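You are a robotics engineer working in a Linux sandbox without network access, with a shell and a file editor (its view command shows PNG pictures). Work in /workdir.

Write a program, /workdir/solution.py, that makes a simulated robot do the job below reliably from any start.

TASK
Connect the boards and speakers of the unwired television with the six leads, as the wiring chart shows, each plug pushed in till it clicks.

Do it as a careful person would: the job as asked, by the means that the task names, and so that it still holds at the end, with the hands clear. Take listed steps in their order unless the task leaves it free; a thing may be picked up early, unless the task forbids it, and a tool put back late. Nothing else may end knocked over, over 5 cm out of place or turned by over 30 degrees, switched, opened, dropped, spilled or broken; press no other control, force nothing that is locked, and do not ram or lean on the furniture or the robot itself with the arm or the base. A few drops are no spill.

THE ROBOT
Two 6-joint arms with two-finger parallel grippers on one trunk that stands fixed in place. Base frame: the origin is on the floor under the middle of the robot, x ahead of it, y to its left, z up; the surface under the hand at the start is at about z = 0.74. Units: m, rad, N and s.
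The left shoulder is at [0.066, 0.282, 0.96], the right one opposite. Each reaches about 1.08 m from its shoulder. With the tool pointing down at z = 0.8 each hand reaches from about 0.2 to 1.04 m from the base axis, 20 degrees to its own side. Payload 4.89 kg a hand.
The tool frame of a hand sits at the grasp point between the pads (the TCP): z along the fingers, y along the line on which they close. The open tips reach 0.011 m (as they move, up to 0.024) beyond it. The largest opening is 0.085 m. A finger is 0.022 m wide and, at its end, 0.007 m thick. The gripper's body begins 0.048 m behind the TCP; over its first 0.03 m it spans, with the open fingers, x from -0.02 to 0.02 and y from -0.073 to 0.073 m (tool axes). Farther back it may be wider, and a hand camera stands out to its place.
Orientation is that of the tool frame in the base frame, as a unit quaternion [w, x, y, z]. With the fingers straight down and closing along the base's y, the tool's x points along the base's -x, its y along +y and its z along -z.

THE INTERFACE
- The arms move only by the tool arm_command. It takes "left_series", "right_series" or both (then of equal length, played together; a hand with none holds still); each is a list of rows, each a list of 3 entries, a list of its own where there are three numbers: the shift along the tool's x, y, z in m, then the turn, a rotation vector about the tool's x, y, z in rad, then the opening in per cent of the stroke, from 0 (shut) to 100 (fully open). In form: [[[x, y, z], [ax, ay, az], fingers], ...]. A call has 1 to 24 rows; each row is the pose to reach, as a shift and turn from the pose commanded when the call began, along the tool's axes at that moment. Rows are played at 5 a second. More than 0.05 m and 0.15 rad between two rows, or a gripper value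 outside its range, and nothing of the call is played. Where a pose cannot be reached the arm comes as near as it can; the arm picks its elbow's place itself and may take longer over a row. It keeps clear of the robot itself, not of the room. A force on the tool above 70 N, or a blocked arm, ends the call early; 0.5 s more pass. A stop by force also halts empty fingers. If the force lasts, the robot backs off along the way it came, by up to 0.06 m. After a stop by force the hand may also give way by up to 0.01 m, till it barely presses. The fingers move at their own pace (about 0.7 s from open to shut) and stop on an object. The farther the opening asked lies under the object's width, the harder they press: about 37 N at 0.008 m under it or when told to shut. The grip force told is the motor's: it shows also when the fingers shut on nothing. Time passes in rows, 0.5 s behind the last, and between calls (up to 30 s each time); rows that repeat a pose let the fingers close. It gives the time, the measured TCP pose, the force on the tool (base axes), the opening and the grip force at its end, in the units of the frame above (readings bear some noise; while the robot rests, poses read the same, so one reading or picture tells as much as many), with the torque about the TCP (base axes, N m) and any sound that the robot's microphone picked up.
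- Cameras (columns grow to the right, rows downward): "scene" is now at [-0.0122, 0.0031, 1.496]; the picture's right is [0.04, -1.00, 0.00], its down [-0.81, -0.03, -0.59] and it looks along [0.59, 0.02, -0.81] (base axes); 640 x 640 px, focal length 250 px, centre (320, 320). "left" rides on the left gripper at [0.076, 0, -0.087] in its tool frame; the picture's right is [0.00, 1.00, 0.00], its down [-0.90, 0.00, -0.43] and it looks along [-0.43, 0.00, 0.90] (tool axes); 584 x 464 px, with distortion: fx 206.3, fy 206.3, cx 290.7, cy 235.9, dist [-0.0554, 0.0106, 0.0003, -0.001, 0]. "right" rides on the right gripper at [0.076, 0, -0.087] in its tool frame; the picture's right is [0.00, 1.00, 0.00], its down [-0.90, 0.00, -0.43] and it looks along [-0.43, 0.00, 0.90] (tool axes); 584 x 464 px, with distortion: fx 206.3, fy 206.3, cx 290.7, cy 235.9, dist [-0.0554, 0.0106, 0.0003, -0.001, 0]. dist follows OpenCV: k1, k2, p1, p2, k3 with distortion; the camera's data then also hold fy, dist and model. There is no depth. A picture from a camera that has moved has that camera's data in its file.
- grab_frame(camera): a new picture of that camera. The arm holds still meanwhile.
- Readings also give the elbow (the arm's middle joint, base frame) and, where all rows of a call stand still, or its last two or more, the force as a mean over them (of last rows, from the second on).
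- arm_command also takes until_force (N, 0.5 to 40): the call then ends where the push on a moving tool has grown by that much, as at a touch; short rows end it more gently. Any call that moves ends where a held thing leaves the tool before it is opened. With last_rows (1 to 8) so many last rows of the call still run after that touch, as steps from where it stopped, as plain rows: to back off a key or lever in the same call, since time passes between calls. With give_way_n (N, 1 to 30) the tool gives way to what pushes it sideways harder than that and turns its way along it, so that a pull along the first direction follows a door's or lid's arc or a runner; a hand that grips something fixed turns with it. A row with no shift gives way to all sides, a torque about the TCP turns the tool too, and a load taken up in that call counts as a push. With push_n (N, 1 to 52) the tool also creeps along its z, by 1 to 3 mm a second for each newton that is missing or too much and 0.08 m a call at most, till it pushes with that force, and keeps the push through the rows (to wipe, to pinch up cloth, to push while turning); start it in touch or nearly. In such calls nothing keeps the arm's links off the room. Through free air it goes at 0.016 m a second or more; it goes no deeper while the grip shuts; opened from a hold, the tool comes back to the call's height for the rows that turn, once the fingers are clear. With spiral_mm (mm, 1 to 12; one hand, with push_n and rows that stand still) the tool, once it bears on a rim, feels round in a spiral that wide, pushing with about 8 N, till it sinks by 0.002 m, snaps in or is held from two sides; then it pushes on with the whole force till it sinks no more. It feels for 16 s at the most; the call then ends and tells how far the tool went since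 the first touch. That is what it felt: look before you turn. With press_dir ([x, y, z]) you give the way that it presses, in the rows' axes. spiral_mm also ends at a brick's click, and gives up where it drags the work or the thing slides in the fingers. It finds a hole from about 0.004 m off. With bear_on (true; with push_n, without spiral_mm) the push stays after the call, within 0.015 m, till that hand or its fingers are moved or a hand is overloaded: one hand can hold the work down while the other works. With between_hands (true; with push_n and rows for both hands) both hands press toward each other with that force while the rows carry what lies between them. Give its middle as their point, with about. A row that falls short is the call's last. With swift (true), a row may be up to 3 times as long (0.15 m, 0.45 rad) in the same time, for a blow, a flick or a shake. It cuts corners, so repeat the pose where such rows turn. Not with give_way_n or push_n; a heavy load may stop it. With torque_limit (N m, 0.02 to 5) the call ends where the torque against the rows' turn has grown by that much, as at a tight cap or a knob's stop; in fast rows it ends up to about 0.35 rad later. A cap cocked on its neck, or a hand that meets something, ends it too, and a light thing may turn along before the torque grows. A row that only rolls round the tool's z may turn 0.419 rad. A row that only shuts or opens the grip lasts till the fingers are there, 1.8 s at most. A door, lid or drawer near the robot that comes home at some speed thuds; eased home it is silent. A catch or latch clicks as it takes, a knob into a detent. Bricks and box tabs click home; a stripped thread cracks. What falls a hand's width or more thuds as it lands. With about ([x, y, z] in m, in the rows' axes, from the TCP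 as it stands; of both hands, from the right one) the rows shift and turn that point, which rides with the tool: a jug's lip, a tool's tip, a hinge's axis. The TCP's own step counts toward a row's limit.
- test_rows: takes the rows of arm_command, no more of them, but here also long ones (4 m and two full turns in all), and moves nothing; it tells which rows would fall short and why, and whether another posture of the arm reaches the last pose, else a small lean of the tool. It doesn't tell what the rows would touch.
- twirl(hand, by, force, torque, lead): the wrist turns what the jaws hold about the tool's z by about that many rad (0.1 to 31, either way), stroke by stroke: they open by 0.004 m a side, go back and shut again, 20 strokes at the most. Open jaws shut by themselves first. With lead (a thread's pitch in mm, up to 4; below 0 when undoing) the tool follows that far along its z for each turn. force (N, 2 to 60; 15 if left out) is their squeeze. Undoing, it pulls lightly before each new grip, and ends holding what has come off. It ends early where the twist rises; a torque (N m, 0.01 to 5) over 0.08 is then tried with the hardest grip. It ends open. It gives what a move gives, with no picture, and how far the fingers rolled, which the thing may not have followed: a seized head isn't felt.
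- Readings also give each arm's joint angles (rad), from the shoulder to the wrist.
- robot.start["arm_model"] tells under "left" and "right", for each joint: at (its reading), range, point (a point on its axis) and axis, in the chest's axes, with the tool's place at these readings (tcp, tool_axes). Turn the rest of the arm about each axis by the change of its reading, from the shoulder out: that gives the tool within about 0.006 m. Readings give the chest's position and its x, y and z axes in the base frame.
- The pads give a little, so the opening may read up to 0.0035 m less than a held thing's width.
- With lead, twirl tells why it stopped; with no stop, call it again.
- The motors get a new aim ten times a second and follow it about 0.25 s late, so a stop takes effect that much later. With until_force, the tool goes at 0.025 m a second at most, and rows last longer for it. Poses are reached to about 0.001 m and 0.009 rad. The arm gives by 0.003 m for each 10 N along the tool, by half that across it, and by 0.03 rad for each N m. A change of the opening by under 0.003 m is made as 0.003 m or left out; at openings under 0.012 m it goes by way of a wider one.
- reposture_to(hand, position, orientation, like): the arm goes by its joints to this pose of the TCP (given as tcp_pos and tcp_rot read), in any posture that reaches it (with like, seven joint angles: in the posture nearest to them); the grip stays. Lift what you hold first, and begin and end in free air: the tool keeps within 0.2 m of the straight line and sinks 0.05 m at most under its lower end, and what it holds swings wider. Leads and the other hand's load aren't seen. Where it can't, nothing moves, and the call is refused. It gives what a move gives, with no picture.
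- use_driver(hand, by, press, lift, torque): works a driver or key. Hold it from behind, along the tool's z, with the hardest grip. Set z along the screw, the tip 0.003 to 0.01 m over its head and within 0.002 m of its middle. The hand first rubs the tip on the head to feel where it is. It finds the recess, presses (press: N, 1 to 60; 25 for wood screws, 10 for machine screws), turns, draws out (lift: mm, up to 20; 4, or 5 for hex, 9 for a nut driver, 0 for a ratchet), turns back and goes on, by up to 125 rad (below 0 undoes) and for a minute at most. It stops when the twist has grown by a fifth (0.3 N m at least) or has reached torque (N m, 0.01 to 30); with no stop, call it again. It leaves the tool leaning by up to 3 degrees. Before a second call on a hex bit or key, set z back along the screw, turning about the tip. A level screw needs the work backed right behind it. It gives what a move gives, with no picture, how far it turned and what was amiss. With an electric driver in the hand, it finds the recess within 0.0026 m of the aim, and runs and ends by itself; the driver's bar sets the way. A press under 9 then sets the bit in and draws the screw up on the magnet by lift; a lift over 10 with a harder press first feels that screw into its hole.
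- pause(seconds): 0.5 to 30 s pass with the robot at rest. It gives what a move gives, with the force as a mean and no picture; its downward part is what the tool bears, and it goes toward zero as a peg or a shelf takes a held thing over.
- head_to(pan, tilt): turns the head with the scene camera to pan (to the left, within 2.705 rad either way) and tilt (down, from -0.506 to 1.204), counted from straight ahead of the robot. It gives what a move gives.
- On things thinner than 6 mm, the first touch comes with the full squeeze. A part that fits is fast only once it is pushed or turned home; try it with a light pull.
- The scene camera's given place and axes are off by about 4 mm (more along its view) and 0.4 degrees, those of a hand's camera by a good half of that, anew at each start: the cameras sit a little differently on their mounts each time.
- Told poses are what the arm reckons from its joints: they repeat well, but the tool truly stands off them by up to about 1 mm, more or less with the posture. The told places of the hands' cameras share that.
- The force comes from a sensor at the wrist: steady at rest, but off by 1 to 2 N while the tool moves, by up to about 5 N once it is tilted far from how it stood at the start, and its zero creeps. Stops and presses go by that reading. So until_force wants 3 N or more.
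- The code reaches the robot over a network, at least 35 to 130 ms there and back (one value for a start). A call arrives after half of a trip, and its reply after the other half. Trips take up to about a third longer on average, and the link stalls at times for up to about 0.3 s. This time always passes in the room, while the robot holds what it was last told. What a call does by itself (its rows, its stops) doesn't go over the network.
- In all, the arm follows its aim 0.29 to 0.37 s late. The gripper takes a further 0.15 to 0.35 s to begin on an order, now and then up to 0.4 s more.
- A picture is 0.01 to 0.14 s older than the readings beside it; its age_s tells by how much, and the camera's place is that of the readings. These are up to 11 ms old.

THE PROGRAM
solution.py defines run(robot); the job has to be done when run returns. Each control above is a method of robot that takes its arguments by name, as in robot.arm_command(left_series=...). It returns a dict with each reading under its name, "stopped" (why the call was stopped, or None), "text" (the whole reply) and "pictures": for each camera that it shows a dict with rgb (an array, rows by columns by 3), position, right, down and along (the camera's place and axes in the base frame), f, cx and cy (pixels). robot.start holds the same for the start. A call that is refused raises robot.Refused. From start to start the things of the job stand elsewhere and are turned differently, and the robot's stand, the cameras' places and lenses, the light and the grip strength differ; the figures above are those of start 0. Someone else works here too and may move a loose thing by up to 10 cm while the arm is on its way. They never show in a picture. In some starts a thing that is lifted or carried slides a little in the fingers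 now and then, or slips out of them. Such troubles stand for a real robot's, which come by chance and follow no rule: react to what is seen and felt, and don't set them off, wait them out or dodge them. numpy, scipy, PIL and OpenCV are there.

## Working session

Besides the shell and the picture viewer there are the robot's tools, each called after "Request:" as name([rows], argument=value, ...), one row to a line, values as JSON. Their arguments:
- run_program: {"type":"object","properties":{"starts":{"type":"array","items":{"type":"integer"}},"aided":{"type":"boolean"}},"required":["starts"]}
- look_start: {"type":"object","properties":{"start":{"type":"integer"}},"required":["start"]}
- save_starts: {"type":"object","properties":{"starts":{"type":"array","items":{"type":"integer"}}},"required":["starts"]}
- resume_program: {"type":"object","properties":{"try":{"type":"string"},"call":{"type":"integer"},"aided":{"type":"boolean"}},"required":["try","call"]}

Start 0 reads:
clock: 0.0
left_tcp_pos: [0.5613, 0.3081, 1.0596]
left_tcp_rot: [0.0, 0.0, 1.0, 0.0]
left_force: [0.0, 0.0, 0.0]
left_wrist_torque: [0.0, 0.0, 0.0]
left_grip_width: 0.0852
left_finger_force: 0.1
left_joint angles: [-0.045, 0.03, 0.0, 1.756, 1.784, 1.571, -0.045]
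left_elbow: [0.073, 0.4141, 1.385]
right_tcp_pos: [0.5505, -0.1038, 1.0432]
right_tcp_rot: [0.001, 0.0, 1.0, 0.0]
right_force: [0.0, 0.0, 0.0]
right_wrist_torque: [0.0, 0.0, 0.0]
right_grip_width: 0.0852
right_finger_force: 0.0
right_joint angles: [0.34, 0.204, 0.0, 1.6, 1.806, 1.571, 0.342]
right_elbow: [0.1392, -0.3851, 1.3761]
chest position: [0.0, 0.0001, 0.96]
chest axes: [[1.0, 0.0, 0.0], [0.0, 1.0, 0.0], [0.0, 0.0, 1.0]]
head pan, tilt: [0.042, 0.941]
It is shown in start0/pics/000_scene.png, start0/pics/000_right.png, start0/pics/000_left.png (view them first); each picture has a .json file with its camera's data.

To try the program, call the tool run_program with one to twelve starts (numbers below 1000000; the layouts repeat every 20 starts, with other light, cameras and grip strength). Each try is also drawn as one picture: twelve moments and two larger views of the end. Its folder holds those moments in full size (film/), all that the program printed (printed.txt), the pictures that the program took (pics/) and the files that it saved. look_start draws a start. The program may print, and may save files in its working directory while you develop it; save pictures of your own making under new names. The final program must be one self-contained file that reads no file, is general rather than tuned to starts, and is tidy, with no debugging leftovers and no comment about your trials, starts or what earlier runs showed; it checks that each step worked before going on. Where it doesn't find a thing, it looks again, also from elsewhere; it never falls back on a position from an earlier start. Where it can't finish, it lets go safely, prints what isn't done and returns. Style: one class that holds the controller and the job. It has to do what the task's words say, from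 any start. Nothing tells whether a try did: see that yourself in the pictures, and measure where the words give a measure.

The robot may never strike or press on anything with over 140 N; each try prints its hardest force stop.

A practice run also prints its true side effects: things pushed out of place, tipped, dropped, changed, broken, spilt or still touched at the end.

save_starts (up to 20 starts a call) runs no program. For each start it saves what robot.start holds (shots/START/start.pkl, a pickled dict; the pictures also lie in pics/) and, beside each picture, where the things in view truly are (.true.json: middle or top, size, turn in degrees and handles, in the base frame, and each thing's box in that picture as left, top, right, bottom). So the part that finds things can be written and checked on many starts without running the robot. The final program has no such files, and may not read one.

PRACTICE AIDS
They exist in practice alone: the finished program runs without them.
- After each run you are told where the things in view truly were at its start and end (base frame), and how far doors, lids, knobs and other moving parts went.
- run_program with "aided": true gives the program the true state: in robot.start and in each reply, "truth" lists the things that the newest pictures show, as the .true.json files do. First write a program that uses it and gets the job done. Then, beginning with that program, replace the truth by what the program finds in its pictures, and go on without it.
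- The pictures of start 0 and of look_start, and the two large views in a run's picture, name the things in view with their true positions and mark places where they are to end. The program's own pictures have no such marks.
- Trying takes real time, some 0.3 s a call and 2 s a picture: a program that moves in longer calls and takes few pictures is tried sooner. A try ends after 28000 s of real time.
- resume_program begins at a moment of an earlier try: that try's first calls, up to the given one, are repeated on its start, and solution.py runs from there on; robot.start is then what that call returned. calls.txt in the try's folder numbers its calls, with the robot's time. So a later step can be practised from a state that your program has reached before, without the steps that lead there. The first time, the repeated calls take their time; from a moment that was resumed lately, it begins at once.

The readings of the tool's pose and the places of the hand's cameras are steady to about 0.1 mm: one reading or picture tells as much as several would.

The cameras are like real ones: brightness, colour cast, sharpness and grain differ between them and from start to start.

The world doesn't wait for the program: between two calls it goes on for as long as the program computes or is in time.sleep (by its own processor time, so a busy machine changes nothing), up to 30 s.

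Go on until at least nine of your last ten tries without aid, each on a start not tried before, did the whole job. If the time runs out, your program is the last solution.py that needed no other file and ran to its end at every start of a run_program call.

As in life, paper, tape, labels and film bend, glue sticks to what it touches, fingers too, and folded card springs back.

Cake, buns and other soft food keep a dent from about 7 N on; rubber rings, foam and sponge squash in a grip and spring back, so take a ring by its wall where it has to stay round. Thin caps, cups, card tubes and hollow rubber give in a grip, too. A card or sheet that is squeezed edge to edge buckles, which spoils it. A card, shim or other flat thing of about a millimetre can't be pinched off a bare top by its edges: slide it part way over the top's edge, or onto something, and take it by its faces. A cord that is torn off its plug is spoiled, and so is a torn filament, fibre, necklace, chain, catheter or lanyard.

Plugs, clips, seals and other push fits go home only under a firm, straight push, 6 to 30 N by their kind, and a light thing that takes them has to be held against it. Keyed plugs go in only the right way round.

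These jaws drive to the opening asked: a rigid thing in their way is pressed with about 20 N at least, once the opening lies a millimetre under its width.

```bash
cd /workdir; ls -laR . | head -50; cat start0/pics/*.json; nproc; free -g; python3 -c "import cv2, scipy, numpy; print(cv2.__version__, scipy.__version__, numpy.__version__)"
```

```text
.:
total 16
drwxr-xr-x  4 agent agent 4096 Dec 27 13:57 .
drwxr-xr-x 22 root  root  4096 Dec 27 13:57 ..
drwxr-xr-x  2 agent agent 4096 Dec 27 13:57 pics
drwxr-xr-x  3 agent agent 4096 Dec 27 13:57 start0

./pics:
total 8
drwxr-xr-x 2 agent agent 4096 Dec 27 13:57 .
drwxr-xr-x 4 agent agent 4096 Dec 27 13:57 ..

./start0:
total 12
drwxr-xr-x 3 agent agent 4096 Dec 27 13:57 .
drwxr-xr-x 4 agent agent 4096 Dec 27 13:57 ..
drwxr-xr-x 2 agent agent 4096 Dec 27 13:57 pics

./start0/pics:
total 1156
drwxr-xr-x 2 agent agent   4096 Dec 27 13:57 .
drwxr-xr-x 3 agent agent   4096 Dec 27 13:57 ..
-rw-r--r-- 1 agent agent    271 Jan  1  1970 000_left.json
-rw-r--r-- 1 agent agent 322923 Jan  1  1970 000_left.png
-rw-r--r-- 1 agent agent    273 Jan  1  1970 000_right.json
-rw-r--r-- 1 agent agent 318557 Jan  1  1970 000_right.png
-rw-r--r-- 1 agent agent    197 Jan  1  1970 000_scene.json
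-rw-r--r-- 1 agent agent 519595 Jan  1  1970 000_scene.png
{"position": [0.4842, 0.3081, 1.1462], "right": [0.0006, 1.0, 0.0004], "down": [0.9033, -0.0008, 0.429], "along": [0.429, 0.0001, -0.9033], "f": 206.3, "cx": 290.7, "cy": 235.9, "fy": 206.3, "dist": [-0.0554, 0.0106, 0.0003, -0.001, 0], "model": "radial", "age_s": 0.073}{"position": [0.4748, -0.1038, 1.1314], "right": [0.001, 1.0, 0.0009], "down": [0.9027, -0.0014, 0.4302], "along": [0.4302, 0.0003, -0.9027], "f": 206.3, "cx": 290.7, "cy": 235.9, "fy": 206.3, "dist": [-0.0554, 0.0106, 0.0003, -0.001, 0], "model": "radial", "age_s": 0.078}{"position": [-0.0122, 0.0031, 1.496], "right": [0.042, -0.9991, 0.0], "down": [-0.8077, -0.0339, -0.5887], "along": [0.5882, 0.0247, -0.8084], "f": 249.6, "cx": 320.0, "cy": 320.0, "age_s": 0.074}2
               total        used        free      shared  buff/cache   available
Mem:               3           0           3           0           0           3
Swap:              0           0           0
4.12.0 1.16.1 2.3.5
```

View /workdir/start0/pics/000_scene.png

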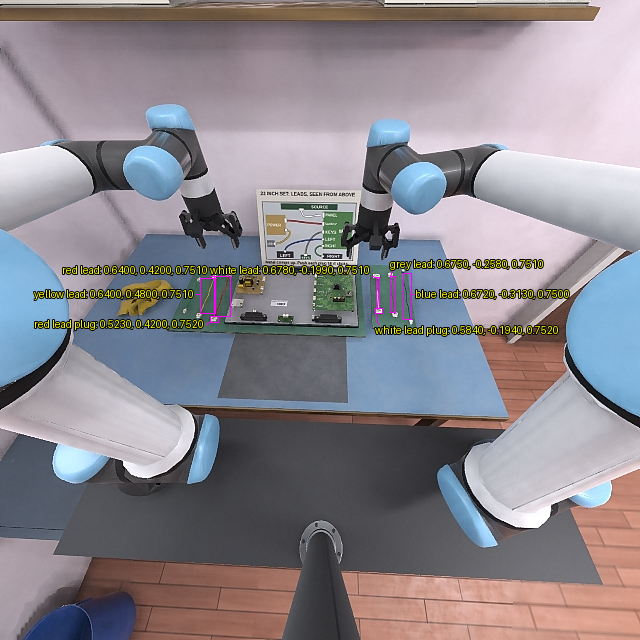

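View /workdir/start0/pics/000_right.png

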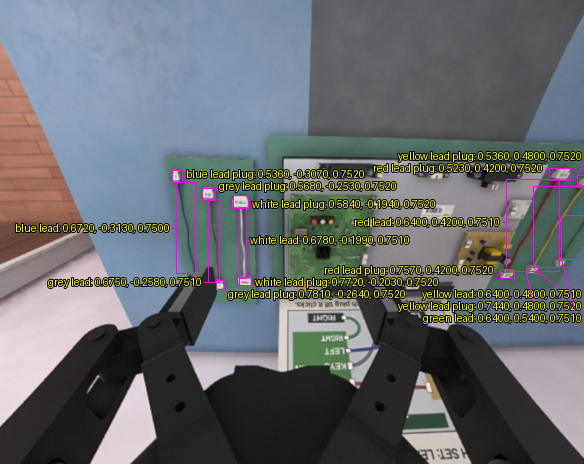

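View /workdir/start0/pics/000_left.png

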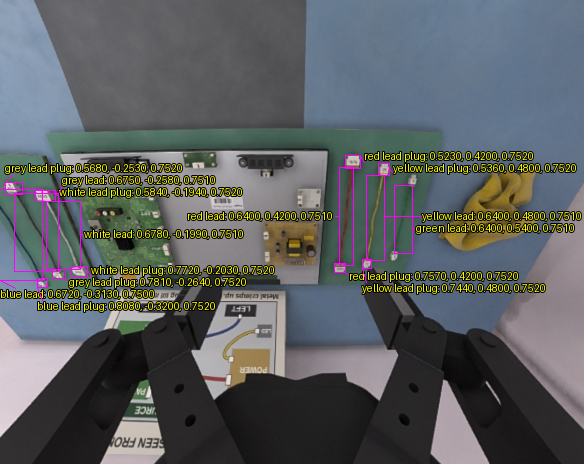

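Request:
save_starts(starts=[0,1,2,3,4,5,6,7,8,9,10,11,12,13,14,15,16,17,18,19])

```text
shots/0: start.pkl, pics/000_scene.true.json, pics/000_right.true.json, pics/000_left.true.json
shots/1: start.pkl, pics/000_scene.true.json, pics/000_right.true.json, pics/000_left.true.json
shots/2: start.pkl, pics/000_scene.true.json, pics/000_right.true.json, pics/000_left.true.json
shots/3: start.pkl, pics/000_scene.true.json, pics/000_right.true.json, pics/000_left.true.json
shots/4: start.pkl, pics/000_scene.true.json, pics/000_right.true.json, pics/000_left.true.json
shots/5: start.pkl, pics/000_scene.true.json, pics/000_right.true.json, pics/000_left.true.json
shots/6: start.pkl, pics/000_scene.true.json, pics/000_right.true.json, pics/000_left.true.json
shots/7: start.pkl, pics/000_scene.true.json, pics/000_right.true.json, pics/000_left.true.json
shots/8: start.pkl, pics/000_scene.true.json, pics/000_right.true.json, pics/000_left.true.json
shots/9: start.pkl, pics/000_scene.true.json, pics/000_right.true.json, pics/000_left.true.json
shots/10: start.pkl, pics/000_scene.true.json, pics/000_right.true.json, pics/000_left.true.json
shots/11: start.pkl, pics/000_scene.true.json, pics/000_right.true.json, pics/000_left.true.json
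shots/12: start.pkl, pics/000_scene.true.json, pics/000_right.true.json, pics/000_left.true.json
shots/13: start.pkl, pics/000_scene.true.json, pics/000_right.true.json, pics/000_left.true.json
shots/14: start.pkl, pics/000_scene.true.json, pics/000_right.true.json, pics/000_left.true.json
shots/15: start.pkl, pics/000_scene.true.json, pics/000_right.true.json, pics/000_left.true.json
shots/16: start.pkl, pics/000_scene.true.json, pics/000_right.true.json, pics/000_left.true.json
shots/17: start.pkl, pics/000_scene.true.json, pics/000_right.true.json, pics/000_left.true.json
shots/18: start.pkl, pics/000_scene.true.json, pics/000_right.true.json, pics/000_left.true.json
shots/19: start.pkl, pics/000_scene.true.json, pics/000_right.true.json, pics/000_left.true.json
```

Request:
look_start(start=1)

```text
clock: 0.0
left_tcp_pos: [0.6208, 0.3604, 1.0118]
left_tcp_rot: [0.0, 0.0, 1.0, 0.0]
left_force: [0.0, 0.0, 0.0]
left_wrist_torque: [0.0, 0.0, 0.0]
left_grip_width: 0.0853
left_finger_force: 0.1
left_joint angles: [-0.134, 0.18, 0.0, 1.714, 1.894, 1.571, -0.134]
left_elbow: [0.136, 0.4229, 1.3779]
right_tcp_pos: [0.6029, -0.2186, 1.0004]
right_tcp_rot: [-0.001, 0.0, 1.0, 0.0]
right_force: [0.0, 0.0, 0.0]
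right_wrist_torque: [0.0, 0.0, 0.0]
right_grip_width: 0.0853
right_finger_force: 0.1
right_joint angles: [0.122, 0.225, 0.0, 1.689, 1.911, 1.571, 0.122]
right_elbow: [0.153, -0.4021, 1.3741]
chest position: [0.0001, -0.0001, 0.9601]
chest axes: [[1.0, 0.0, 0.0], [0.0, 1.0, 0.0], [0.0, 0.0, 1.0]]
head pan, tilt: [-0.009, 0.686]
pictures: runs/002_start1/pics/000_scene.png, runs/002_start1/pics/000_right.png, runs/002_start1/pics/000_left.png
```

```bash
cd /workdir; ls shots/0 shots/0/pics; cat shots/0/pics/000_scene.true.json; echo; cat shots/0/pics/000_left.true.json; python3 -c "
import pickle
d=pickle.load(open('shots/0/start.pkl','rb'))
for k,v in d.items():
    if k=='pictures':
        for c,p in v.items(): print(c,{a:(b if a!='rgb' else b.shape) for a,b in p.items()})
    else: print(k,repr(v))
"
```

```text
shots/0:
pics
start.pkl

shots/0/pics:
000_left.json
000_left.png
000_left.true.json
000_right.json
000_right.png
000_right.true.json
000_scene.json
000_scene.png
000_scene.true.json
{"time_s": 0.0, "things": [{"name": "white lead", "centre": [0.678, -0.199, 0.751], "corners": [[0.593, -0.194, 0.752], [0.763, -0.203, 0.752], [0.763, -0.203, 0.752], [0.593, -0.194, 0.752]], "top_z": 0.753, "box": [376, 277, 379, 308]}, {"name": "white lead plug", "centre": [0.584, -0.194, 0.752], "size": [0.009, 0.027, 0.02], "yaw": -2.0, "tilt": 90, "foot_top_z": [0.748, 0.757], "box": [375, 308, 382, 313]}, {"name": "white lead plug", "centre": [0.772, -0.203, 0.752], "size": [0.009, 0.027, 0.02], "yaw": 176.0, "tilt": 90, "foot_top_z": [0.748, 0.757]}, {"name": "red lead", "centre": [0.64, 0.42, 0.751], "corners": [[0.532, 0.42, 0.752], [0.532, 0.42, 0.752], [0.748, 0.42, 0.752], [0.748, 0.42, 0.752]], "top_z": 0.753, "box": [214, 276, 230, 316]}, {"name": "red lead plug",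 "centre": [0.523, 0.42, 0.752], "size": [0.009, 0.023, 0.02], "yaw": 0.0, "tilt": 90, "foot_top_z": [0.748, 0.757], "box": [210, 316, 218, 322]}, {"name": "red lead plug", "centre": [0.757, 0.42, 0.752], "size": [0.009, 0.023, 0.02], "yaw": -180.0, "tilt": 90, "foot_top_z": [0.748, 0.757]}, {"name": "yellow lead", "centre": [0.64, 0.48, 0.751], "corners": [[0.545, 0.48, 0.752], [0.545, 0.48, 0.752], [0.735, 0.48, 0.752], [0.735, 0.48, 0.752]], "top_z": 0.753, "box": [200, 278, 215, 313]}, {"name": "yellow lead plug", "centre": [0.536, 0.48, 0.752], "size": [0.009, 0.015, 0.02], "yaw": 5.0, "tilt": 90, "foot_top_z": [0.748, 0.757]}, {"name": "yellow lead plug", "centre": [0.744, 0.48, 0.752], "size": [0.009, 0.015, 0.02], "yaw": 175.0, "tilt": 90, "foot_top_z": [0.748, 0.757]}, {"name": "grey lead", "centre": [0.675, -0.258, 0.751], "corners": [[0.577, -0.254, 0.752], [0.772, -0.263, 0.752], [0.772, -0.263, 0.752], [0.577, -0.254, 0.752]], "top_z": 0.753, "box": [390, 276, 395, 312]}, {"name": "grey lead plug", "centre": [0.568, -0.253, 0.752], "size": [0.009, 0.019, 0.02], "yaw": -5.0, "tilt": 90, "foot_top_z": [0.748, 0.757]}, {"name": "grey lead plug", "centre": [0.781, -0.264, 0.752], "size": [0.009, 0.019, 0.02], "yaw": 179.0, "tilt": 90, "foot_top_z": [0.748, 0.757]}, {"name": "blue lead", "centre": [0.672, -0.313, 0.75], "corners": [[0.545, -0.307, 0.752], [0.799, -0.32, 0.752], [0.799, -0.32, 0.752], [0.545, -0.307, 0.752]], "top_z": 0.753, "box": [403, 273, 411, 319]}, {"name": "blue lead plug", "centre": [0.536, -0.307, 0.752], "size": [0.009, 0.011, 0.02], "yaw": -9.0, "tilt": 90, "foot_top_z": [0.748, 0.757]}, {"name": "blue lead plug", "centre": [0.808, -0.32, 0.752], "size": [0.009, 0.011, 0.02], "yaw": 176.0, "tilt": 90, "foot_top_z": [0.748, 0.757]}, {"name":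 "green lead", "centre": [0.64, 0.54, 0.751], "corners": [[0.565, 0.54, 0.752], [0.565, 0.54, 0.752], [0.715, 0.54, 0.752], [0.715, 0.54, 0.752]], "top_z": 0.752}]}
{"time_s": 0.0, "things": [{"name": "white lead", "centre": [0.678, -0.199, 0.751], "corners": [[0.593, -0.194, 0.752], [0.763, -0.203, 0.752], [0.763, -0.203, 0.752], [0.593, -0.194, 0.752]], "top_z": 0.753, "box": [46, 201, 80, 269]}, {"name": "white lead plug", "centre": [0.584, -0.194, 0.752], "size": [0.009, 0.027, 0.02], "yaw": -2.0, "tilt": 90, "foot_top_z": [0.748, 0.757], "box": [35, 190, 55, 201]}, {"name": "white lead plug", "centre": [0.772, -0.203, 0.752], "size": [0.009, 0.027, 0.02], "yaw": 176.0, "tilt": 90, "foot_top_z": [0.748, 0.757], "box": [71, 266, 87, 276]}, {"name": "red lead", "centre": [0.64, 0.42, 0.751], "corners": [[0.532, 0.42, 0.752], [0.532, 0.42, 0.752], [0.748, 0.42, 0.752], [0.748, 0.42, 0.752]], "top_z": 0.753, "box": [339, 167, 353, 265]}, {"name": "red lead plug", "centre": [0.523, 0.42, 0.752], "size": [0.009, 0.023, 0.02], "yaw": 0.0, "tilt": 90, "foot_top_z": [0.748, 0.757], "box": [345, 155, 360, 168]}, {"name": "red lead plug", "centre": [0.757, 0.42, 0.752], "size": [0.009, 0.023, 0.02], "yaw": -180.0, "tilt": 90, "foot_top_z": [0.748, 0.757], "box": [334, 263, 345, 272]}, {"name": "yellow lead", "centre": [0.64, 0.48, 0.751], "corners": [[0.545, 0.48, 0.752], [0.545, 0.48, 0.752], [0.735, 0.48, 0.752], [0.735, 0.48, 0.752]], "top_z": 0.753, "box": [366, 175, 384, 260]}, {"name": "yellow lead plug", "centre": [0.536, 0.48, 0.752], "size": [0.009, 0.015, 0.02], "yaw": 5.0, "tilt": 90, "foot_top_z": [0.748, 0.757], "box": [378, 163, 389, 175]}, {"name": "yellow lead plug", "centre": [0.744, 0.48, 0.752], "size": [0.009, 0.015, 0.02], "yaw": 175.0, "tilt": 90, "foot_top_z":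 [0.748, 0.757], "box": [362, 259, 371, 268]}, {"name": "grey lead", "centre": [0.675, -0.258, 0.751], "corners": [[0.577, -0.254, 0.752], [0.772, -0.263, 0.752], [0.772, -0.263, 0.752], [0.577, -0.254, 0.752]], "top_z": 0.753, "box": [14, 193, 58, 271]}, {"name": "grey lead plug", "centre": [0.568, -0.253, 0.752], "size": [0.009, 0.019, 0.02], "yaw": -5.0, "tilt": 90, "foot_top_z": [0.748, 0.757], "box": [5, 182, 22, 194]}, {"name": "grey lead plug", "centre": [0.781, -0.264, 0.752], "size": [0.009, 0.019, 0.02], "yaw": 179.0, "tilt": 90, "foot_top_z": [0.748, 0.757], "box": [52, 269, 65, 278]}, {"name": "blue lead", "centre": [0.672, -0.313, 0.75], "corners": [[0.545, -0.307, 0.752], [0.799, -0.32, 0.752], [0.799, -0.32, 0.752], [0.545, -0.307, 0.752]], "top_z": 0.753, "box": [-11, 189, 42, 280]}, {"name": "blue lead plug", "centre": [0.536, -0.307, 0.752], "size": [0.009, 0.011, 0.02], "yaw": -9.0, "tilt": 90, "foot_top_z": [0.748, 0.757]}, {"name": "blue lead plug", "centre": [0.808, -0.32, 0.752], "size": [0.009, 0.011, 0.02], "yaw": 176.0, "tilt": 90, "foot_top_z": [0.748, 0.757], "box": [37, 278, 47, 287]}, {"name": "green lead", "centre": [0.64, 0.54, 0.751], "corners": [[0.565, 0.54, 0.752], [0.565, 0.54, 0.752], [0.715, 0.54, 0.752], [0.715, 0.54, 0.752]], "top_z": 0.752, "box": [394, 185, 412, 253]}]}stopped None
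text 'clock: 0.0\nleft_tcp_pos: [0.5613, 0.3081, 1.0596]\nleft_tcp_rot: [0.0, 0.0, 1.0, 0.0]\nleft_force: [0.0, 0.0, 0.0]\nleft_wrist_torque: [0.0, 0.0, 0.0]\nleft_grip_width: 0.0852\nleft_finger_force: 0.1\nleft_joint angles: [-0.045, 0.03, 0.0, 1.756, 1.784, 1.571, -0.045]\nleft_elbow: [0.073, 0.4141, 1.385]\nright_tcp_pos: [0.5505, -0.1038, 1.0432]\nright_tcp_rot: [0.001, 0.0, 1.0, 0.0]\nright_force: [0.0, 0.0, 0.0]\nright_wrist_torque: [0.0, 0.0, 0.0]\nright_grip_width: 0.0852\nright_finger_force: 0.0\nright_joint angles: [0.34, 0.204, 0.0, 1.6, 1.806, 1.571, 0.342]\nright_elbow: [0.1392, -0.3851, 1.3761]\nchest position: [0.0, 0.0001, 0.96]\nchest axes: [[1.0, 0.0, 0.0], [0.0, 1.0, 0.0], [0.0, 0.0, 1.0]]\nhead pan, tilt: [0.042, 0.941]'
clock 0.0
left_tcp_pos [0.5613, 0.3081, 1.0596]
left_tcp_rot [0.0, 0.0, 1.0, 0.0]
left_force [0.0, 0.0, 0.0]
left_wrist_torque [0.0, 0.0, 0.0]
left_grip_width 0.0852
left_finger_force 0.1
left_joint angles [-0.045, 0.03, 0.0, 1.756, 1.784, 1.571, -0.045]
left_elbow [0.073, 0.4141, 1.385]
right_tcp_pos [0.5505, -0.1038, 1.0432]
right_tcp_rot [0.001, 0.0, 1.0, 0.0]
right_force [0.0, 0.0, 0.0]
right_wrist_torque [0.0, 0.0, 0.0]
right_grip_width 0.0852
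right_finger_force 0.0
right_joint angles [0.34, 0.204, 0.0, 1.6, 1.806, 1.571, 0.342]
right_elbow [0.1392, -0.3851, 1.3761]
chest position [0.0, 0.0001, 0.96]
chest axes [[1.0, 0.0, 0.0], [0.0, 1.0, 0.0], [0.0, 0.0, 1.0]]
head pan, tilt [0.042, 0.941]
scene {'position': array([-0.0122,  0.0031,  1.496 ]), 'right': array([ 0.042 , -0.9991,  0.    ]), 'down': array([-0.8077, -0.0339, -0.5887]), 'along': array([ 0.5882,  0.0247, -0.8084]), 'f': 249.6, 'cx': 320.0, 'cy': 320.0, 'age_s': 0.074, 'rgb': (640, 640, 3)}
right {'position': array([ 0.4748, -0.1038,  1.1314]), 'right': array([1.e-03, 1.e+00, 9.e-04]), 'down': array([ 0.9027, -0.0014,  0.4302]), 'along': array([ 4.302e-01,  3.000e-04, -9.027e-01]), 'f': 206.3, 'cx': 290.7, 'cy': 235.9, 'fy': 206.3, 'dist': array([-0.0554,  0.0106,  0.0003, -0.001 ,  0.    ]), 'model': 'radial', 'age_s': 0.078, 'rgb': (464, 584, 3)}
left {'position': array([0.4842, 0.3081, 1.1462]), 'right': array([6.e-04, 1.e+00, 4.e-04]), 'down': array([ 9.033e-01, -8.000e-04,  4.290e-01]), 'along': array([ 4.290e-01,  1.000e-04, -9.033e-01]), 'f': 206.3, 'cx': 290.7, 'cy': 235.9, 'fy': 206.3, 'dist': array([-0.0554,  0.0106,  0.0003, -0.001 ,  0.    ]), 'model': 'radial', 'age_s': 0.073, 'rgb': (464, 584, 3)}
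arm_model {'left': {'at': [-0.04451, 0.02967, 0.0, 1.7551, 1.7846, 1.57062, -0.04468], 'range': [[-2.96706, 2.96706], [-1.65806, 1.95477], [0.0, 0.0], [0.03491, 2.86234], [-1.15192, 4.76475], [-2.96706, 2.96706], [-3.05433, 3.05433]], 'point': [[0.06, 0.42, 0.0], [0.0662, 0.2821, 0.0], [0.0662, 0.2821, 0.0], [0.0729, 0.4136, 0.4248], [0.4556, 0.4306, 0.3416], [0.4612, 0.3038, 0.3416], [0.5611, 0.3082, 0.2416]], 'axis': [[0.0, 0.0, -1.0], [-0.0446, 0.999, 0.0], [0.0, 0.0, 0.0], [-0.0446, 0.999, 0.0], [0.0446, -0.999, 0.0], [0.999, 0.0446, -0.0001], [0.0001, 0.0002, 1.0]], 'slides': [False, False, False, False, False, False, False], 'tcp': [0.5611, 0.3082, 0.0996], 'tool_axes': [[-1.0, 0.0001, 0.0001], [0.0001, 1.0, -0.0002], [-0.0001, -0.0002, -1.0]]}, 'right': {'at': [0.34086, 0.20455, 0.0, 1.59994, 1.80572, 1.57132, 0.34139], 'range': [[-2.96706, 2.96706], [-1.65806, 1.95477], [0.0, 0.0], [0.03491, 2.86234], [-1.15192, 4.76475], [-2.96706, 2.96706], [-3.05433, 3.05433]], 'point': [[0.06, -0.42, 0.0], [0.0139, -0.2899, 0.0], [0.0139, -0.2899, 0.0], [0.139, -0.3846, 0.4161], [0.4984, -0.2571, 0.3254], [0.456, -0.1374, 0.3254], [0.5504, -0.104, 0.2255]], 'axis': [[0.0, 0.0, 1.0], [-0.3342, 0.9425, 0.0], [0.0, 0.0, 0.0], [-0.3342, 0.9425, 0.0], [0.3342, -0.9425, 0.0], [-0.9425, -0.3342, -0.0012], [0.0013, 0.0, -1.0]], 'slides': [False, False, False, False, False, False, False], 'tcp': [0.5506, -0.104, 0.0834], 'tool_axes': [[-1.0, 0.0006, -0.0013], [0.0006, 1.0, 0.0], [0.0013, 0.0, -1.0]]}}
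```

View /workdir/runs/002_start1/pics/000_scene.png

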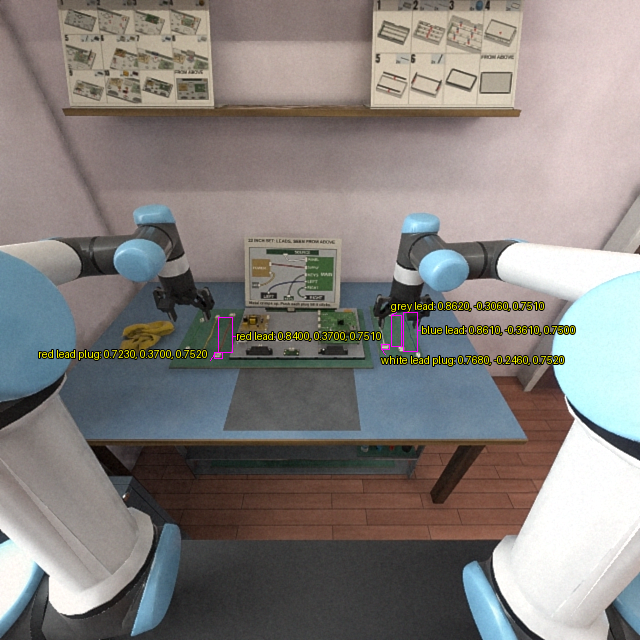

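```bash
cd /workdir; mkdir -p v; cat > mont.py <<'E'
import pickle, numpy as np, cv2, json
ims=[]
for s in range(20):
    d=pickle.load(open(f'shots/{s}/start.pkl','rb'))
    p=d['pictures']['scene']
    im=p['rgb'][:,:,::-1].copy()
    # ortho at z=0.75
    xs=np.arange(1.1,0.3,-0.0025); ys=np.arange(0.75,-0.65,-0.003)
    X,Y=np.meshgrid(xs,ys,indexing='ij')
    P=np.stack([X,Y,np.full_like(X,0.75)],-1)-p['position']
    z=P@p['along']
    u=p['cx']+p['f']*(P@p['right'])/z; v=p['cy']+p['f']*(P@p['down'])/z
    o=cv2.remap(im,u.astype('f'),v.astype('f'),cv2.INTER_CUBIC)
    cv2.putText(o,str(s),(5,20),0,0.7,(0,255,255),2)
    ims.append(o)
    th={}
    for c in ['scene','left','right']:
        for t in json.load(open(f'shots/{s}/pics/000_{c}.true.json'))['things']:
            th[(t['name'],tuple(t['centre']))]=t
    print(s,d['left_tcp_pos'],d['right_tcp_pos'],d['head pan, tilt'])
    for k in sorted(th):
        t=th[k]
        if 'plug' in t['name']: print('   ',t['name'],t['centre'],t['size'],t['yaw'],t['tilt'],t['foot_top_z'])
        elif 'lead' not in t['name']: print('   ',t)
M=np.vstack([np.hstack(ims[i*4:i*4+4]) for i in range(5)])
cv2.imwrite('v/mont.png',M)
E
python3 mont.py | head -150
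```

```text
0 [0.5613, 0.3081, 1.0596] [0.5505, -0.1038, 1.0432] [0.042, 0.941]
    blue lead plug [0.536, -0.307, 0.752] [0.009, 0.011, 0.02] -9.0 90 [0.748, 0.757]
    blue lead plug [0.808, -0.32, 0.752] [0.009, 0.011, 0.02] 176.0 90 [0.748, 0.757]
    grey lead plug [0.568, -0.253, 0.752] [0.009, 0.019, 0.02] -5.0 90 [0.748, 0.757]
    grey lead plug [0.781, -0.264, 0.752] [0.009, 0.019, 0.02] 179.0 90 [0.748, 0.757]
    red lead plug [0.523, 0.42, 0.752] [0.009, 0.023, 0.02] 0.0 90 [0.748, 0.757]
    red lead plug [0.757, 0.42, 0.752] [0.009, 0.023, 0.02] -180.0 90 [0.748, 0.757]
    white lead plug [0.584, -0.194, 0.752] [0.009, 0.027, 0.02] -2.0 90 [0.748, 0.757]
    white lead plug [0.772, -0.203, 0.752] [0.009, 0.027, 0.02] 176.0 90 [0.748, 0.757]
    yellow lead plug [0.536, 0.48, 0.752] [0.009, 0.015, 0.02] 5.0 90 [0.748, 0.757]
    yellow lead plug [0.744, 0.48, 0.752] [0.009, 0.015, 0.02] 175.0 90 [0.748, 0.757]
1 [0.6208, 0.3604, 1.0118] [0.6029, -0.2186, 1.0004] [-0.009, 0.686]
    blue lead plug [0.725, -0.36, 0.752] [0.009, 0.011, 0.02] -7.0 90 [0.748, 0.757]
    blue lead plug [0.998, -0.363, 0.752] [0.009, 0.011, 0.02] 179.0 90 [0.748, 0.757]
    grey lead plug [0.755, -0.305, 0.752] [0.009, 0.019, 0.02] -3.0 90 [0.748, 0.757]
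    grey lead plug [0.968, -0.308, 0.752] [0.009, 0.019, 0.02] -179.0 90 [0.748, 0.757]
    red lead plug [0.723, 0.37, 0.752] [0.009, 0.023, 0.02] 0.0 90 [0.748, 0.757]
    red lead plug [0.957, 0.37, 0.752] [0.009, 0.023, 0.02] -180.0 90 [0.748, 0.757]
    white lead plug [0.768, -0.246, 0.752] [0.009, 0.027, 0.02] 0.0 90 [0.748, 0.757]
    white lead plug [0.957, -0.248, 0.752] [0.009, 0.027, 0.02] 178.0 90 [0.748, 0.757]
    yellow lead plug [0.736, 0.43, 0.752] [0.009, 0.015, 0.02] 5.0 90 [0.748, 0.757]
    yellow lead plug [0.944, 0.43, 0.752] [0.009, 0.015, 0.02] 175.0 90 [0.748, 0.757]
2 [0.5332, 0.1727, 1.079] [0.5736, -0.2208, 1.0887] [-0.052, 0.859]
    blue lead plug [0.694, -0.398, 0.752] [0.009, 0.011, 0.02] -5.0 90 [0.748, 0.757]
    blue lead plug [0.967, -0.395, 0.752] [0.009, 0.011, 0.02] 180.0 90 [0.748, 0.757]
    grey lead plug [0.723, -0.343, 0.752] [0.009, 0.019, 0.02] -2.0 90 [0.748, 0.757]
    grey lead plug [0.936, -0.341, 0.752] [0.009, 0.019, 0.02] -178.0 90 [0.748, 0.757]
    red lead plug [0.723, 0.32, 0.752] [0.009, 0.023, 0.02] 0.0 90 [0.748, 0.757]
    red lead plug [0.957, 0.32, 0.752] [0.009, 0.023, 0.02] -180.0 90 [0.748, 0.757]
    white lead plug [0.735, -0.283, 0.752] [0.009, 0.027, 0.02] 1.0 90 [0.748, 0.757]
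    white lead plug [0.923, -0.281, 0.752] [0.009, 0.027, 0.02] 180.0 90 [0.748, 0.757]
    yellow lead plug [0.736, 0.38, 0.752] [0.009, 0.015, 0.02] 5.0 90 [0.748, 0.757]
    yellow lead plug [0.944, 0.38, 0.752] [0.009, 0.015, 0.02] 175.0 90 [0.748, 0.757]
3 [0.5939, 0.3105, 1.0119] [0.544, -0.1349, 1.097] [0.051, 0.805]
    blue lead plug [0.635, -0.297, 0.752] [0.009, 0.011, 0.02] -8.0 90 [0.748, 0.757]
    blue lead plug [0.908, -0.309, 0.752] [0.009, 0.011, 0.02] 177.0 90 [0.748, 0.757]
    grey lead plug [0.668, -0.244, 0.752] [0.009, 0.019, 0.02] -5.0 90 [0.748, 0.757]
    grey lead plug [0.881, -0.252, 0.752] [0.009, 0.019, 0.02] 179.0 90 [0.748, 0.757]
    red lead plug [0.623, 0.42, 0.752] [0.009, 0.023, 0.02] 0.0 90 [0.748, 0.757]
    red lead plug [0.857, 0.42, 0.752] [0.009, 0.023, 0.02] -180.0 90 [0.748, 0.757]
    white lead plug [0.683, -0.184, 0.752] [0.009, 0.027, 0.02] -2.0 90 [0.748, 0.757]
    white lead plug [0.871, -0.192, 0.752] [0.009, 0.027, 0.02] 177.0 90 [0.748, 0.757]
    yellow lead plug [0.636, 0.48, 0.752] [0.009, 0.015, 0.02] 5.0 90 [0.748, 0.757]
    yellow lead plug [0.844, 0.48, 0.752] [0.009, 0.015, 0.02] 175.0 90 [0.748, 0.757]
4 [0.5787, 0.3972, 1.0186] [0.5519, -0.0953, 1.0808] [0.047, 0.714]
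    blue lead plug [0.608, -0.308, 0.752] [0.009, 0.011, 0.02] -6.0 90 [0.748, 0.757]
    blue lead plug [0.881, -0.31, 0.752] [0.009, 0.011, 0.02] 179.0 90 [0.748, 0.757]
    grey lead plug [0.639, -0.254, 0.752] [0.009, 0.019, 0.02] -3.0 90 [0.748, 0.757]
    grey lead plug [0.852, -0.255, 0.752] [0.009, 0.019, 0.02] -179.0 90 [0.748, 0.757]
    red lead plug [0.623, 0.42, 0.752] [0.009, 0.023, 0.02] 0.0 90 [0.748, 0.757]
    red lead plug [0.857, 0.42, 0.752] [0.009, 0.023, 0.02] -180.0 90 [0.748, 0.757]
    white lead plug [0.651, -0.194, 0.752] [0.009, 0.027, 0.02] 0.0 90 [0.748, 0.757]
    white lead plug [0.84, -0.195, 0.752] [0.009, 0.027, 0.02] 179.0 90 [0.748, 0.757]
    yellow lead plug [0.636, 0.48, 0.752] [0.009, 0.015, 0.02] 5.0 90 [0.748, 0.757]
    yellow lead plug [0.844, 0.48, 0.752] [0.009, 0.015, 0.02] 175.0 90 [0.748, 0.757]
5 [0.6662, 0.4257, 1.0902] [0.6869, -0.1665, 0.9945] [0.094, 0.618]
    blue lead plug [0.612, -0.274, 0.752] [0.009, 0.011, 0.02] -4.0 90 [0.748, 0.757]
    blue lead plug [0.886, -0.266, 0.752] [0.009, 0.011, 0.02] -179.0 90 [0.748, 0.757]
    grey lead plug [0.641, -0.218, 0.752] [0.009, 0.019, 0.02] -1.0 90 [0.748, 0.757]
    grey lead plug [0.854, -0.212, 0.752] [0.009, 0.019, 0.02] -177.0 90 [0.748, 0.757]
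    red lead plug [0.623, 0.47, 0.752] [0.009, 0.023, 0.02] 0.0 90 [0.748, 0.757]
    red lead plug [0.856, 0.47, 0.752] [0.009, 0.023, 0.02] -180.0 90 [0.748, 0.757]
    white lead plug [0.652, -0.157, 0.752] [0.009, 0.027, 0.02] 2.0 90 [0.748, 0.757]
    white lead plug [0.84, -0.152, 0.752] [0.009, 0.027, 0.02] -179.0 90 [0.748, 0.757]
    yellow lead plug [0.636, 0.53, 0.752] [0.009, 0.015, 0.02] 5.0 90 [0.748, 0.757]
    yellow lead plug [0.844, 0.53, 0.752] [0.009, 0.015, 0.02] 175.0 90 [0.748, 0.757]
6 [0.6055, 0.3967, 0.9948] [0.541, -0.1457, 1.0745] [0.052, 0.679]
    blue lead plug [0.611, -0.305, 0.752] [0.009, 0.011, 0.02] -5.0 90 [0.748, 0.757]
    blue lead plug [0.884, -0.3, 0.752] [0.009, 0.011, 0.02] -180.0 90 [0.748, 0.757]
    grey lead plug [0.64, -0.249, 0.752] [0.009, 0.019, 0.02] -1.0 90 [0.748, 0.757]
    grey lead plug [0.854, -0.245, 0.752] [0.009, 0.019, 0.02] -177.0 90 [0.748, 0.757]
    red lead plug [0.623, 0.42, 0.752] [0.009, 0.023, 0.02] 0.0 90 [0.748, 0.757]
    red lead plug [0.857, 0.42, 0.752] [0.009, 0.023, 0.02] -180.0 90 [0.748, 0.757]
    white lead plug [0.652, -0.189, 0.752] [0.009, 0.027, 0.02] 1.0 90 [0.748, 0.757]
    white lead plug [0.84, -0.186, 0.752] [0.009, 0.027, 0.02] -180.0 90 [0.748, 0.757]
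    yellow lead plug [0.636, 0.48, 0.752] [0.009, 0.015, 0.02] 5.0 90 [0.748, 0.757]
    yellow lead plug [0.844, 0.48, 0.752] [0.009, 0.015, 0.02] 175.0 90 [0.748, 0.757]
7 [0.6265, 0.3818, 1.0591] [0.592, -0.1591, 1.0517] [-0.024, 1.011]
    blue lead plug [0.553, -0.36, 0.752] [0.009, 0.011, 0.02] -5.0 90 [0.748, 0.757]
    blue lead plug [0.826, -0.356, 0.752] [0.009, 0.011, 0.02] -180.0 90 [0.748, 0.757]
    grey lead plug [0.582, -0.305, 0.752] [0.009, 0.019, 0.02] -1.0 90 [0.748, 0.757]
    grey lead plug [0.795, -0.301, 0.752] [0.009, 0.019, 0.02] -178.0 90 [0.748, 0.757]
    red lead plug [0.573, 0.37, 0.752] [0.009, 0.023, 0.02] 0.0 90 [0.748, 0.757]
    red lead plug [0.807, 0.37, 0.752] [0.009, 0.023, 0.02] -180.0 90 [0.748, 0.757]
    white lead plug [0.593, -0.245, 0.752] [0.009, 0.027, 0.02] 1.0 90 [0.748, 0.757]
    white lead plug [0.782, -0.242, 0.752] [0.009, 0.027, 0.02] 180.0 90 [0.748, 0.757]
    yellow lead plug [0.586, 0.43, 0.752] [0.009, 0.015, 0.02] 5.0 90 [0.748, 0.757]
    yellow lead plug [0.794, 0.43, 0.752] [0.009, 0.015, 0.02] 175.0 90 [0.748, 0.757]
8 [0.6534, 0.3633, 1.0257] [0.5859, -0.1911, 1.0424] [-0.026, 0.737]
    blue lead plug [0.577, -0.364, 0.752] [0.009, 0.011, 0.02] -7.0 90 [0.748, 0.757]
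    green lead plug [0.606, 0.49, 0.752] [0.009, 0.011, 0.02] 1.0 90 [0.748, 0.757]
    grey lead plug [0.609, -0.309, 0.752] [0.009, 0.019, 0.02] -4.0 90 [0.748, 0.757]
    grey lead plug [0.822, -0.315, 0.752] [0.009, 0.019, 0.02] -180.0 90 [0.748, 0.757]
    red lead plug [0.573, 0.37, 0.752] [0.009, 0.023, 0.02] 0.0 90 [0.748, 0.757]
    red lead plug [0.807, 0.37, 0.752] [0.009, 0.023, 0.02] -180.0 90 [0.748, 0.757]
    white lead plug [0.622, -0.25, 0.752] [0.009, 0.027, 0.02] -1.0 90 [0.748, 0.757]
    white lead plug [0.811, -0.254, 0.752] [0.009, 0.027, 0.02] 178.0 90 [0.748, 0.757]
    yellow lead plug [0.586, 0.43, 0.752] [0.009, 0.015, 0.02] 5.0 90 [0.748, 0.757]
    yellow lead plug [0.794, 0.43, 0.752] [0.009, 0.015, 0.02] 175.0 90 [0.748, 0.757]
9 [0.549, 0.4329, 1.0114] [0.5558, -0.073, 1.0748] [0.075, 0.782]
    blue lead plug [0.671, -0.262, 0.752] [0.009, 0.011, 0.02] -4.0 90 [0.748, 0.757]
    blue lead plug [0.944, -0.251, 0.752] [0.009, 0.011, 0.02] -178.0 90 [0.748, 0.757]
    grey lead plug [0.699, -0.206, 0.752] [0.009, 0.019, 0.02] 0.0 90 [0.748, 0.757]
    grey lead plug [0.912, -0.197, 0.752] [0.009, 0.019, 0.02] -176.0 90 [0.748, 0.757]
    red lead plug [0.673, 0.47, 0.752] [0.009, 0.023, 0.02] 0.0 90 [0.748, 0.757]
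    red lead plug [0.907, 0.47, 0.752] [0.009, 0.023, 0.02] -180.0 90 [0.748, 0.757]
    white lead plug [0.709, -0.146, 0.752] [0.009, 0.027, 0.02] 3.0 90 [0.748, 0.757]
    white lead plug [0.897, -0.138, 0.752] [0.009, 0.027, 0.02] -179.0 90 [0.748, 0.757]
    yellow lead plug [0.686, 0.53, 0.752] [0.009, 0.015, 0.02] 5.0 90 [0.748, 0.757]
    yellow lead plug [0.894, 0.53, 0.752] [0.009, 0.015, 0.02] 175.0 90 [0.748, 0.757]
10 [0.5476, 0.4594, 1.0167] [0.5485, -0.115, 1.0963] [0.105, 0.787]
    blue lead plug [0.667, -0.223, 0.752] [0.009, 0.011, 0.02] -5.0 90 [0.748, 0.757]
    blue lead plug [0.94, -0.219, 0.752] [0.009, 0.011, 0.02] 180.0 90 [0.748, 0.757]
    grey lead plug [0.696, -0.167, 0.752] [0.009, 0.019, 0.02] -1.0 90 [0.748, 0.757]
    grey lead plug [0.91, -0.164, 0.752] [0.009, 0.019, 0.02] -178.0 90 [0.748, 0.757]
    red lead plug [0.673, 0.52, 0.752] [0.009, 0.023, 0.02] 0.0 90 [0.748, 0.757]
    red lead plug [0.906, 0.52, 0.752] [0.009, 0.023, 0.02] -180.0 90 [0.748, 0.757]
    white lead plug [0.708, -0.107, 0.752] [0.009, 0.027, 0.02] 1.0 90 [0.748, 0.757]
    white lead plug [0.896, -0.105, 0.752] [0.009, 0.027, 0.02] 180.0 90 [0.748, 0.757]
    yellow lead plug [0.686, 0.58, 0.752] [0.009, 0.015, 0.02] 5.0 90 [0.748, 0.757]
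    yellow lead plug [0.894, 0.58, 0.752] [0.009, 0.015, 0.02] 175.0 90 [0.748, 0.757]
11 [0.565, 0.2832, 1.0258] [0.6375, -0.2121, 1.0848] [-0.035, 0.883]
    blue lead plug [0.497, -0.369, 0.752] [0.009, 0.011, 0.02] -4.0 90 [0.748, 0.757]
    blue lead plug [0.77, -0.36, 0.752] [0.009, 0.011, 0.02] -179.0 90 [0.748, 0.757]
    grey lead plug [0.525, -0.313, 0.752] [0.009, 0.019, 0.02] 0.0 90 [0.748, 0.757]
    grey lead plug [0.738, -0.306, 0.752] [0.009, 0.019, 0.02] -176.0 90 [0.748, 0.757]
    red lead plug [0.523, 0.37, 0.752] [0.009, 0.023, 0.02] 0.0 90 [0.748, 0.757]
    red lead plug [0.757, 0.37, 0.752] [0.009, 0.023, 0.02] -180.0 90 [0.748, 0.757]
    white lead plug [0.536, -0.253, 0.752] [0.009, 0.027, 0.02] 2.0 90 [0.748, 0.757]
    white lead plug [0.724, -0.246, 0.752] [0.009, 0.027, 0.02] -179.0 90 [0.748, 0.757]
    yellow lead plug [0.536, 0.43, 0.752] [0.009, 0.015, 0.02] 5.0 90 [0.748, 0.757]
    yellow lead plug [0.744, 0.43, 0.752] [0.009, 0.015, 0.02] 175.0 90 [0.748, 0.757]
12 [0.5163, 0.3361, 1.0573] [0.5958, -0.1464, 1.0425] [0.051, 0.792]
    blue lead plug [0.536, -0.32, 0.752] [0.009, 0.011, 0.02] -2.0 90 [0.748, 0.757]
    blue lead plug [0.809, -0.3, 0.752] [0.009, 0.011, 0.02] -177.0 90 [0.748, 0.757]
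    grey lead plug [0.562, -0.263, 0.752] [0.009, 0.019, 0.02] 2.0 90 [0.748, 0.757]
    grey lead plug [0.775, -0.248, 0.752] [0.009, 0.019, 0.02] -174.0 90 [0.748, 0.757]
    red lead plug [0.573, 0.42, 0.752] [0.009, 0.023, 0.02] 0.0 90 [0.748, 0.757]
    red lead plug [0.807, 0.42, 0.752] [0.009, 0.023, 0.02] -180.0 90 [0.748, 0.757]
    white lead plug [0.57, -0.202, 0.752] [0.009, 0.027, 0.02] 5.0 90 [0.748, 0.757]
    white lead plug [0.758, -0.189, 0.752] [0.009, 0.027, 0.02] -177.0 90 [0.748, 0.757]
    yellow lead plug [0.586, 0.48, 0.752] [0.009, 0.015, 0.02] 5.0 90 [0.748, 0.757]
    yellow lead plug [0.794, 0.48, 0.752] [0.009, 0.015, 0.02] 175.0 90 [0.748, 0.757]
13 [0.5818, 0.3177, 0.9989] [0.6037, -0.1457, 1.0585] [-0.023, 0.77]
    blue lead plug [0.578, -0.374, 0.752] [0.009, 0.011, 0.02] -3.0 90 [0.748, 0.757]
    blue lead plug [0.851, -0.358, 0.752] [0.009, 0.011, 0.02] -177.0 90 [0.748, 0.757]
    grey lead plug [0.605, -0.318, 0.752] [0.009, 0.019, 0.02] 1.0 90 [0.748, 0.757]
    grey lead plug [0.818, -0.305, 0.752] [0.009, 0.019, 0.02] -175.0 90 [0.748, 0.757]
    red lead plug [0.573, 0.37, 0.752] [0.009, 0.023, 0.02] 0.0 90 [0.748, 0.757]
    red lead plug [0.807, 0.37, 0.752] [0.009, 0.023, 0.02] -180.0 90 [0.748, 0.757]Exception ignored on flushing sys.stdout:
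BrokenPipeError: [Errno 32] Broken pipe
```

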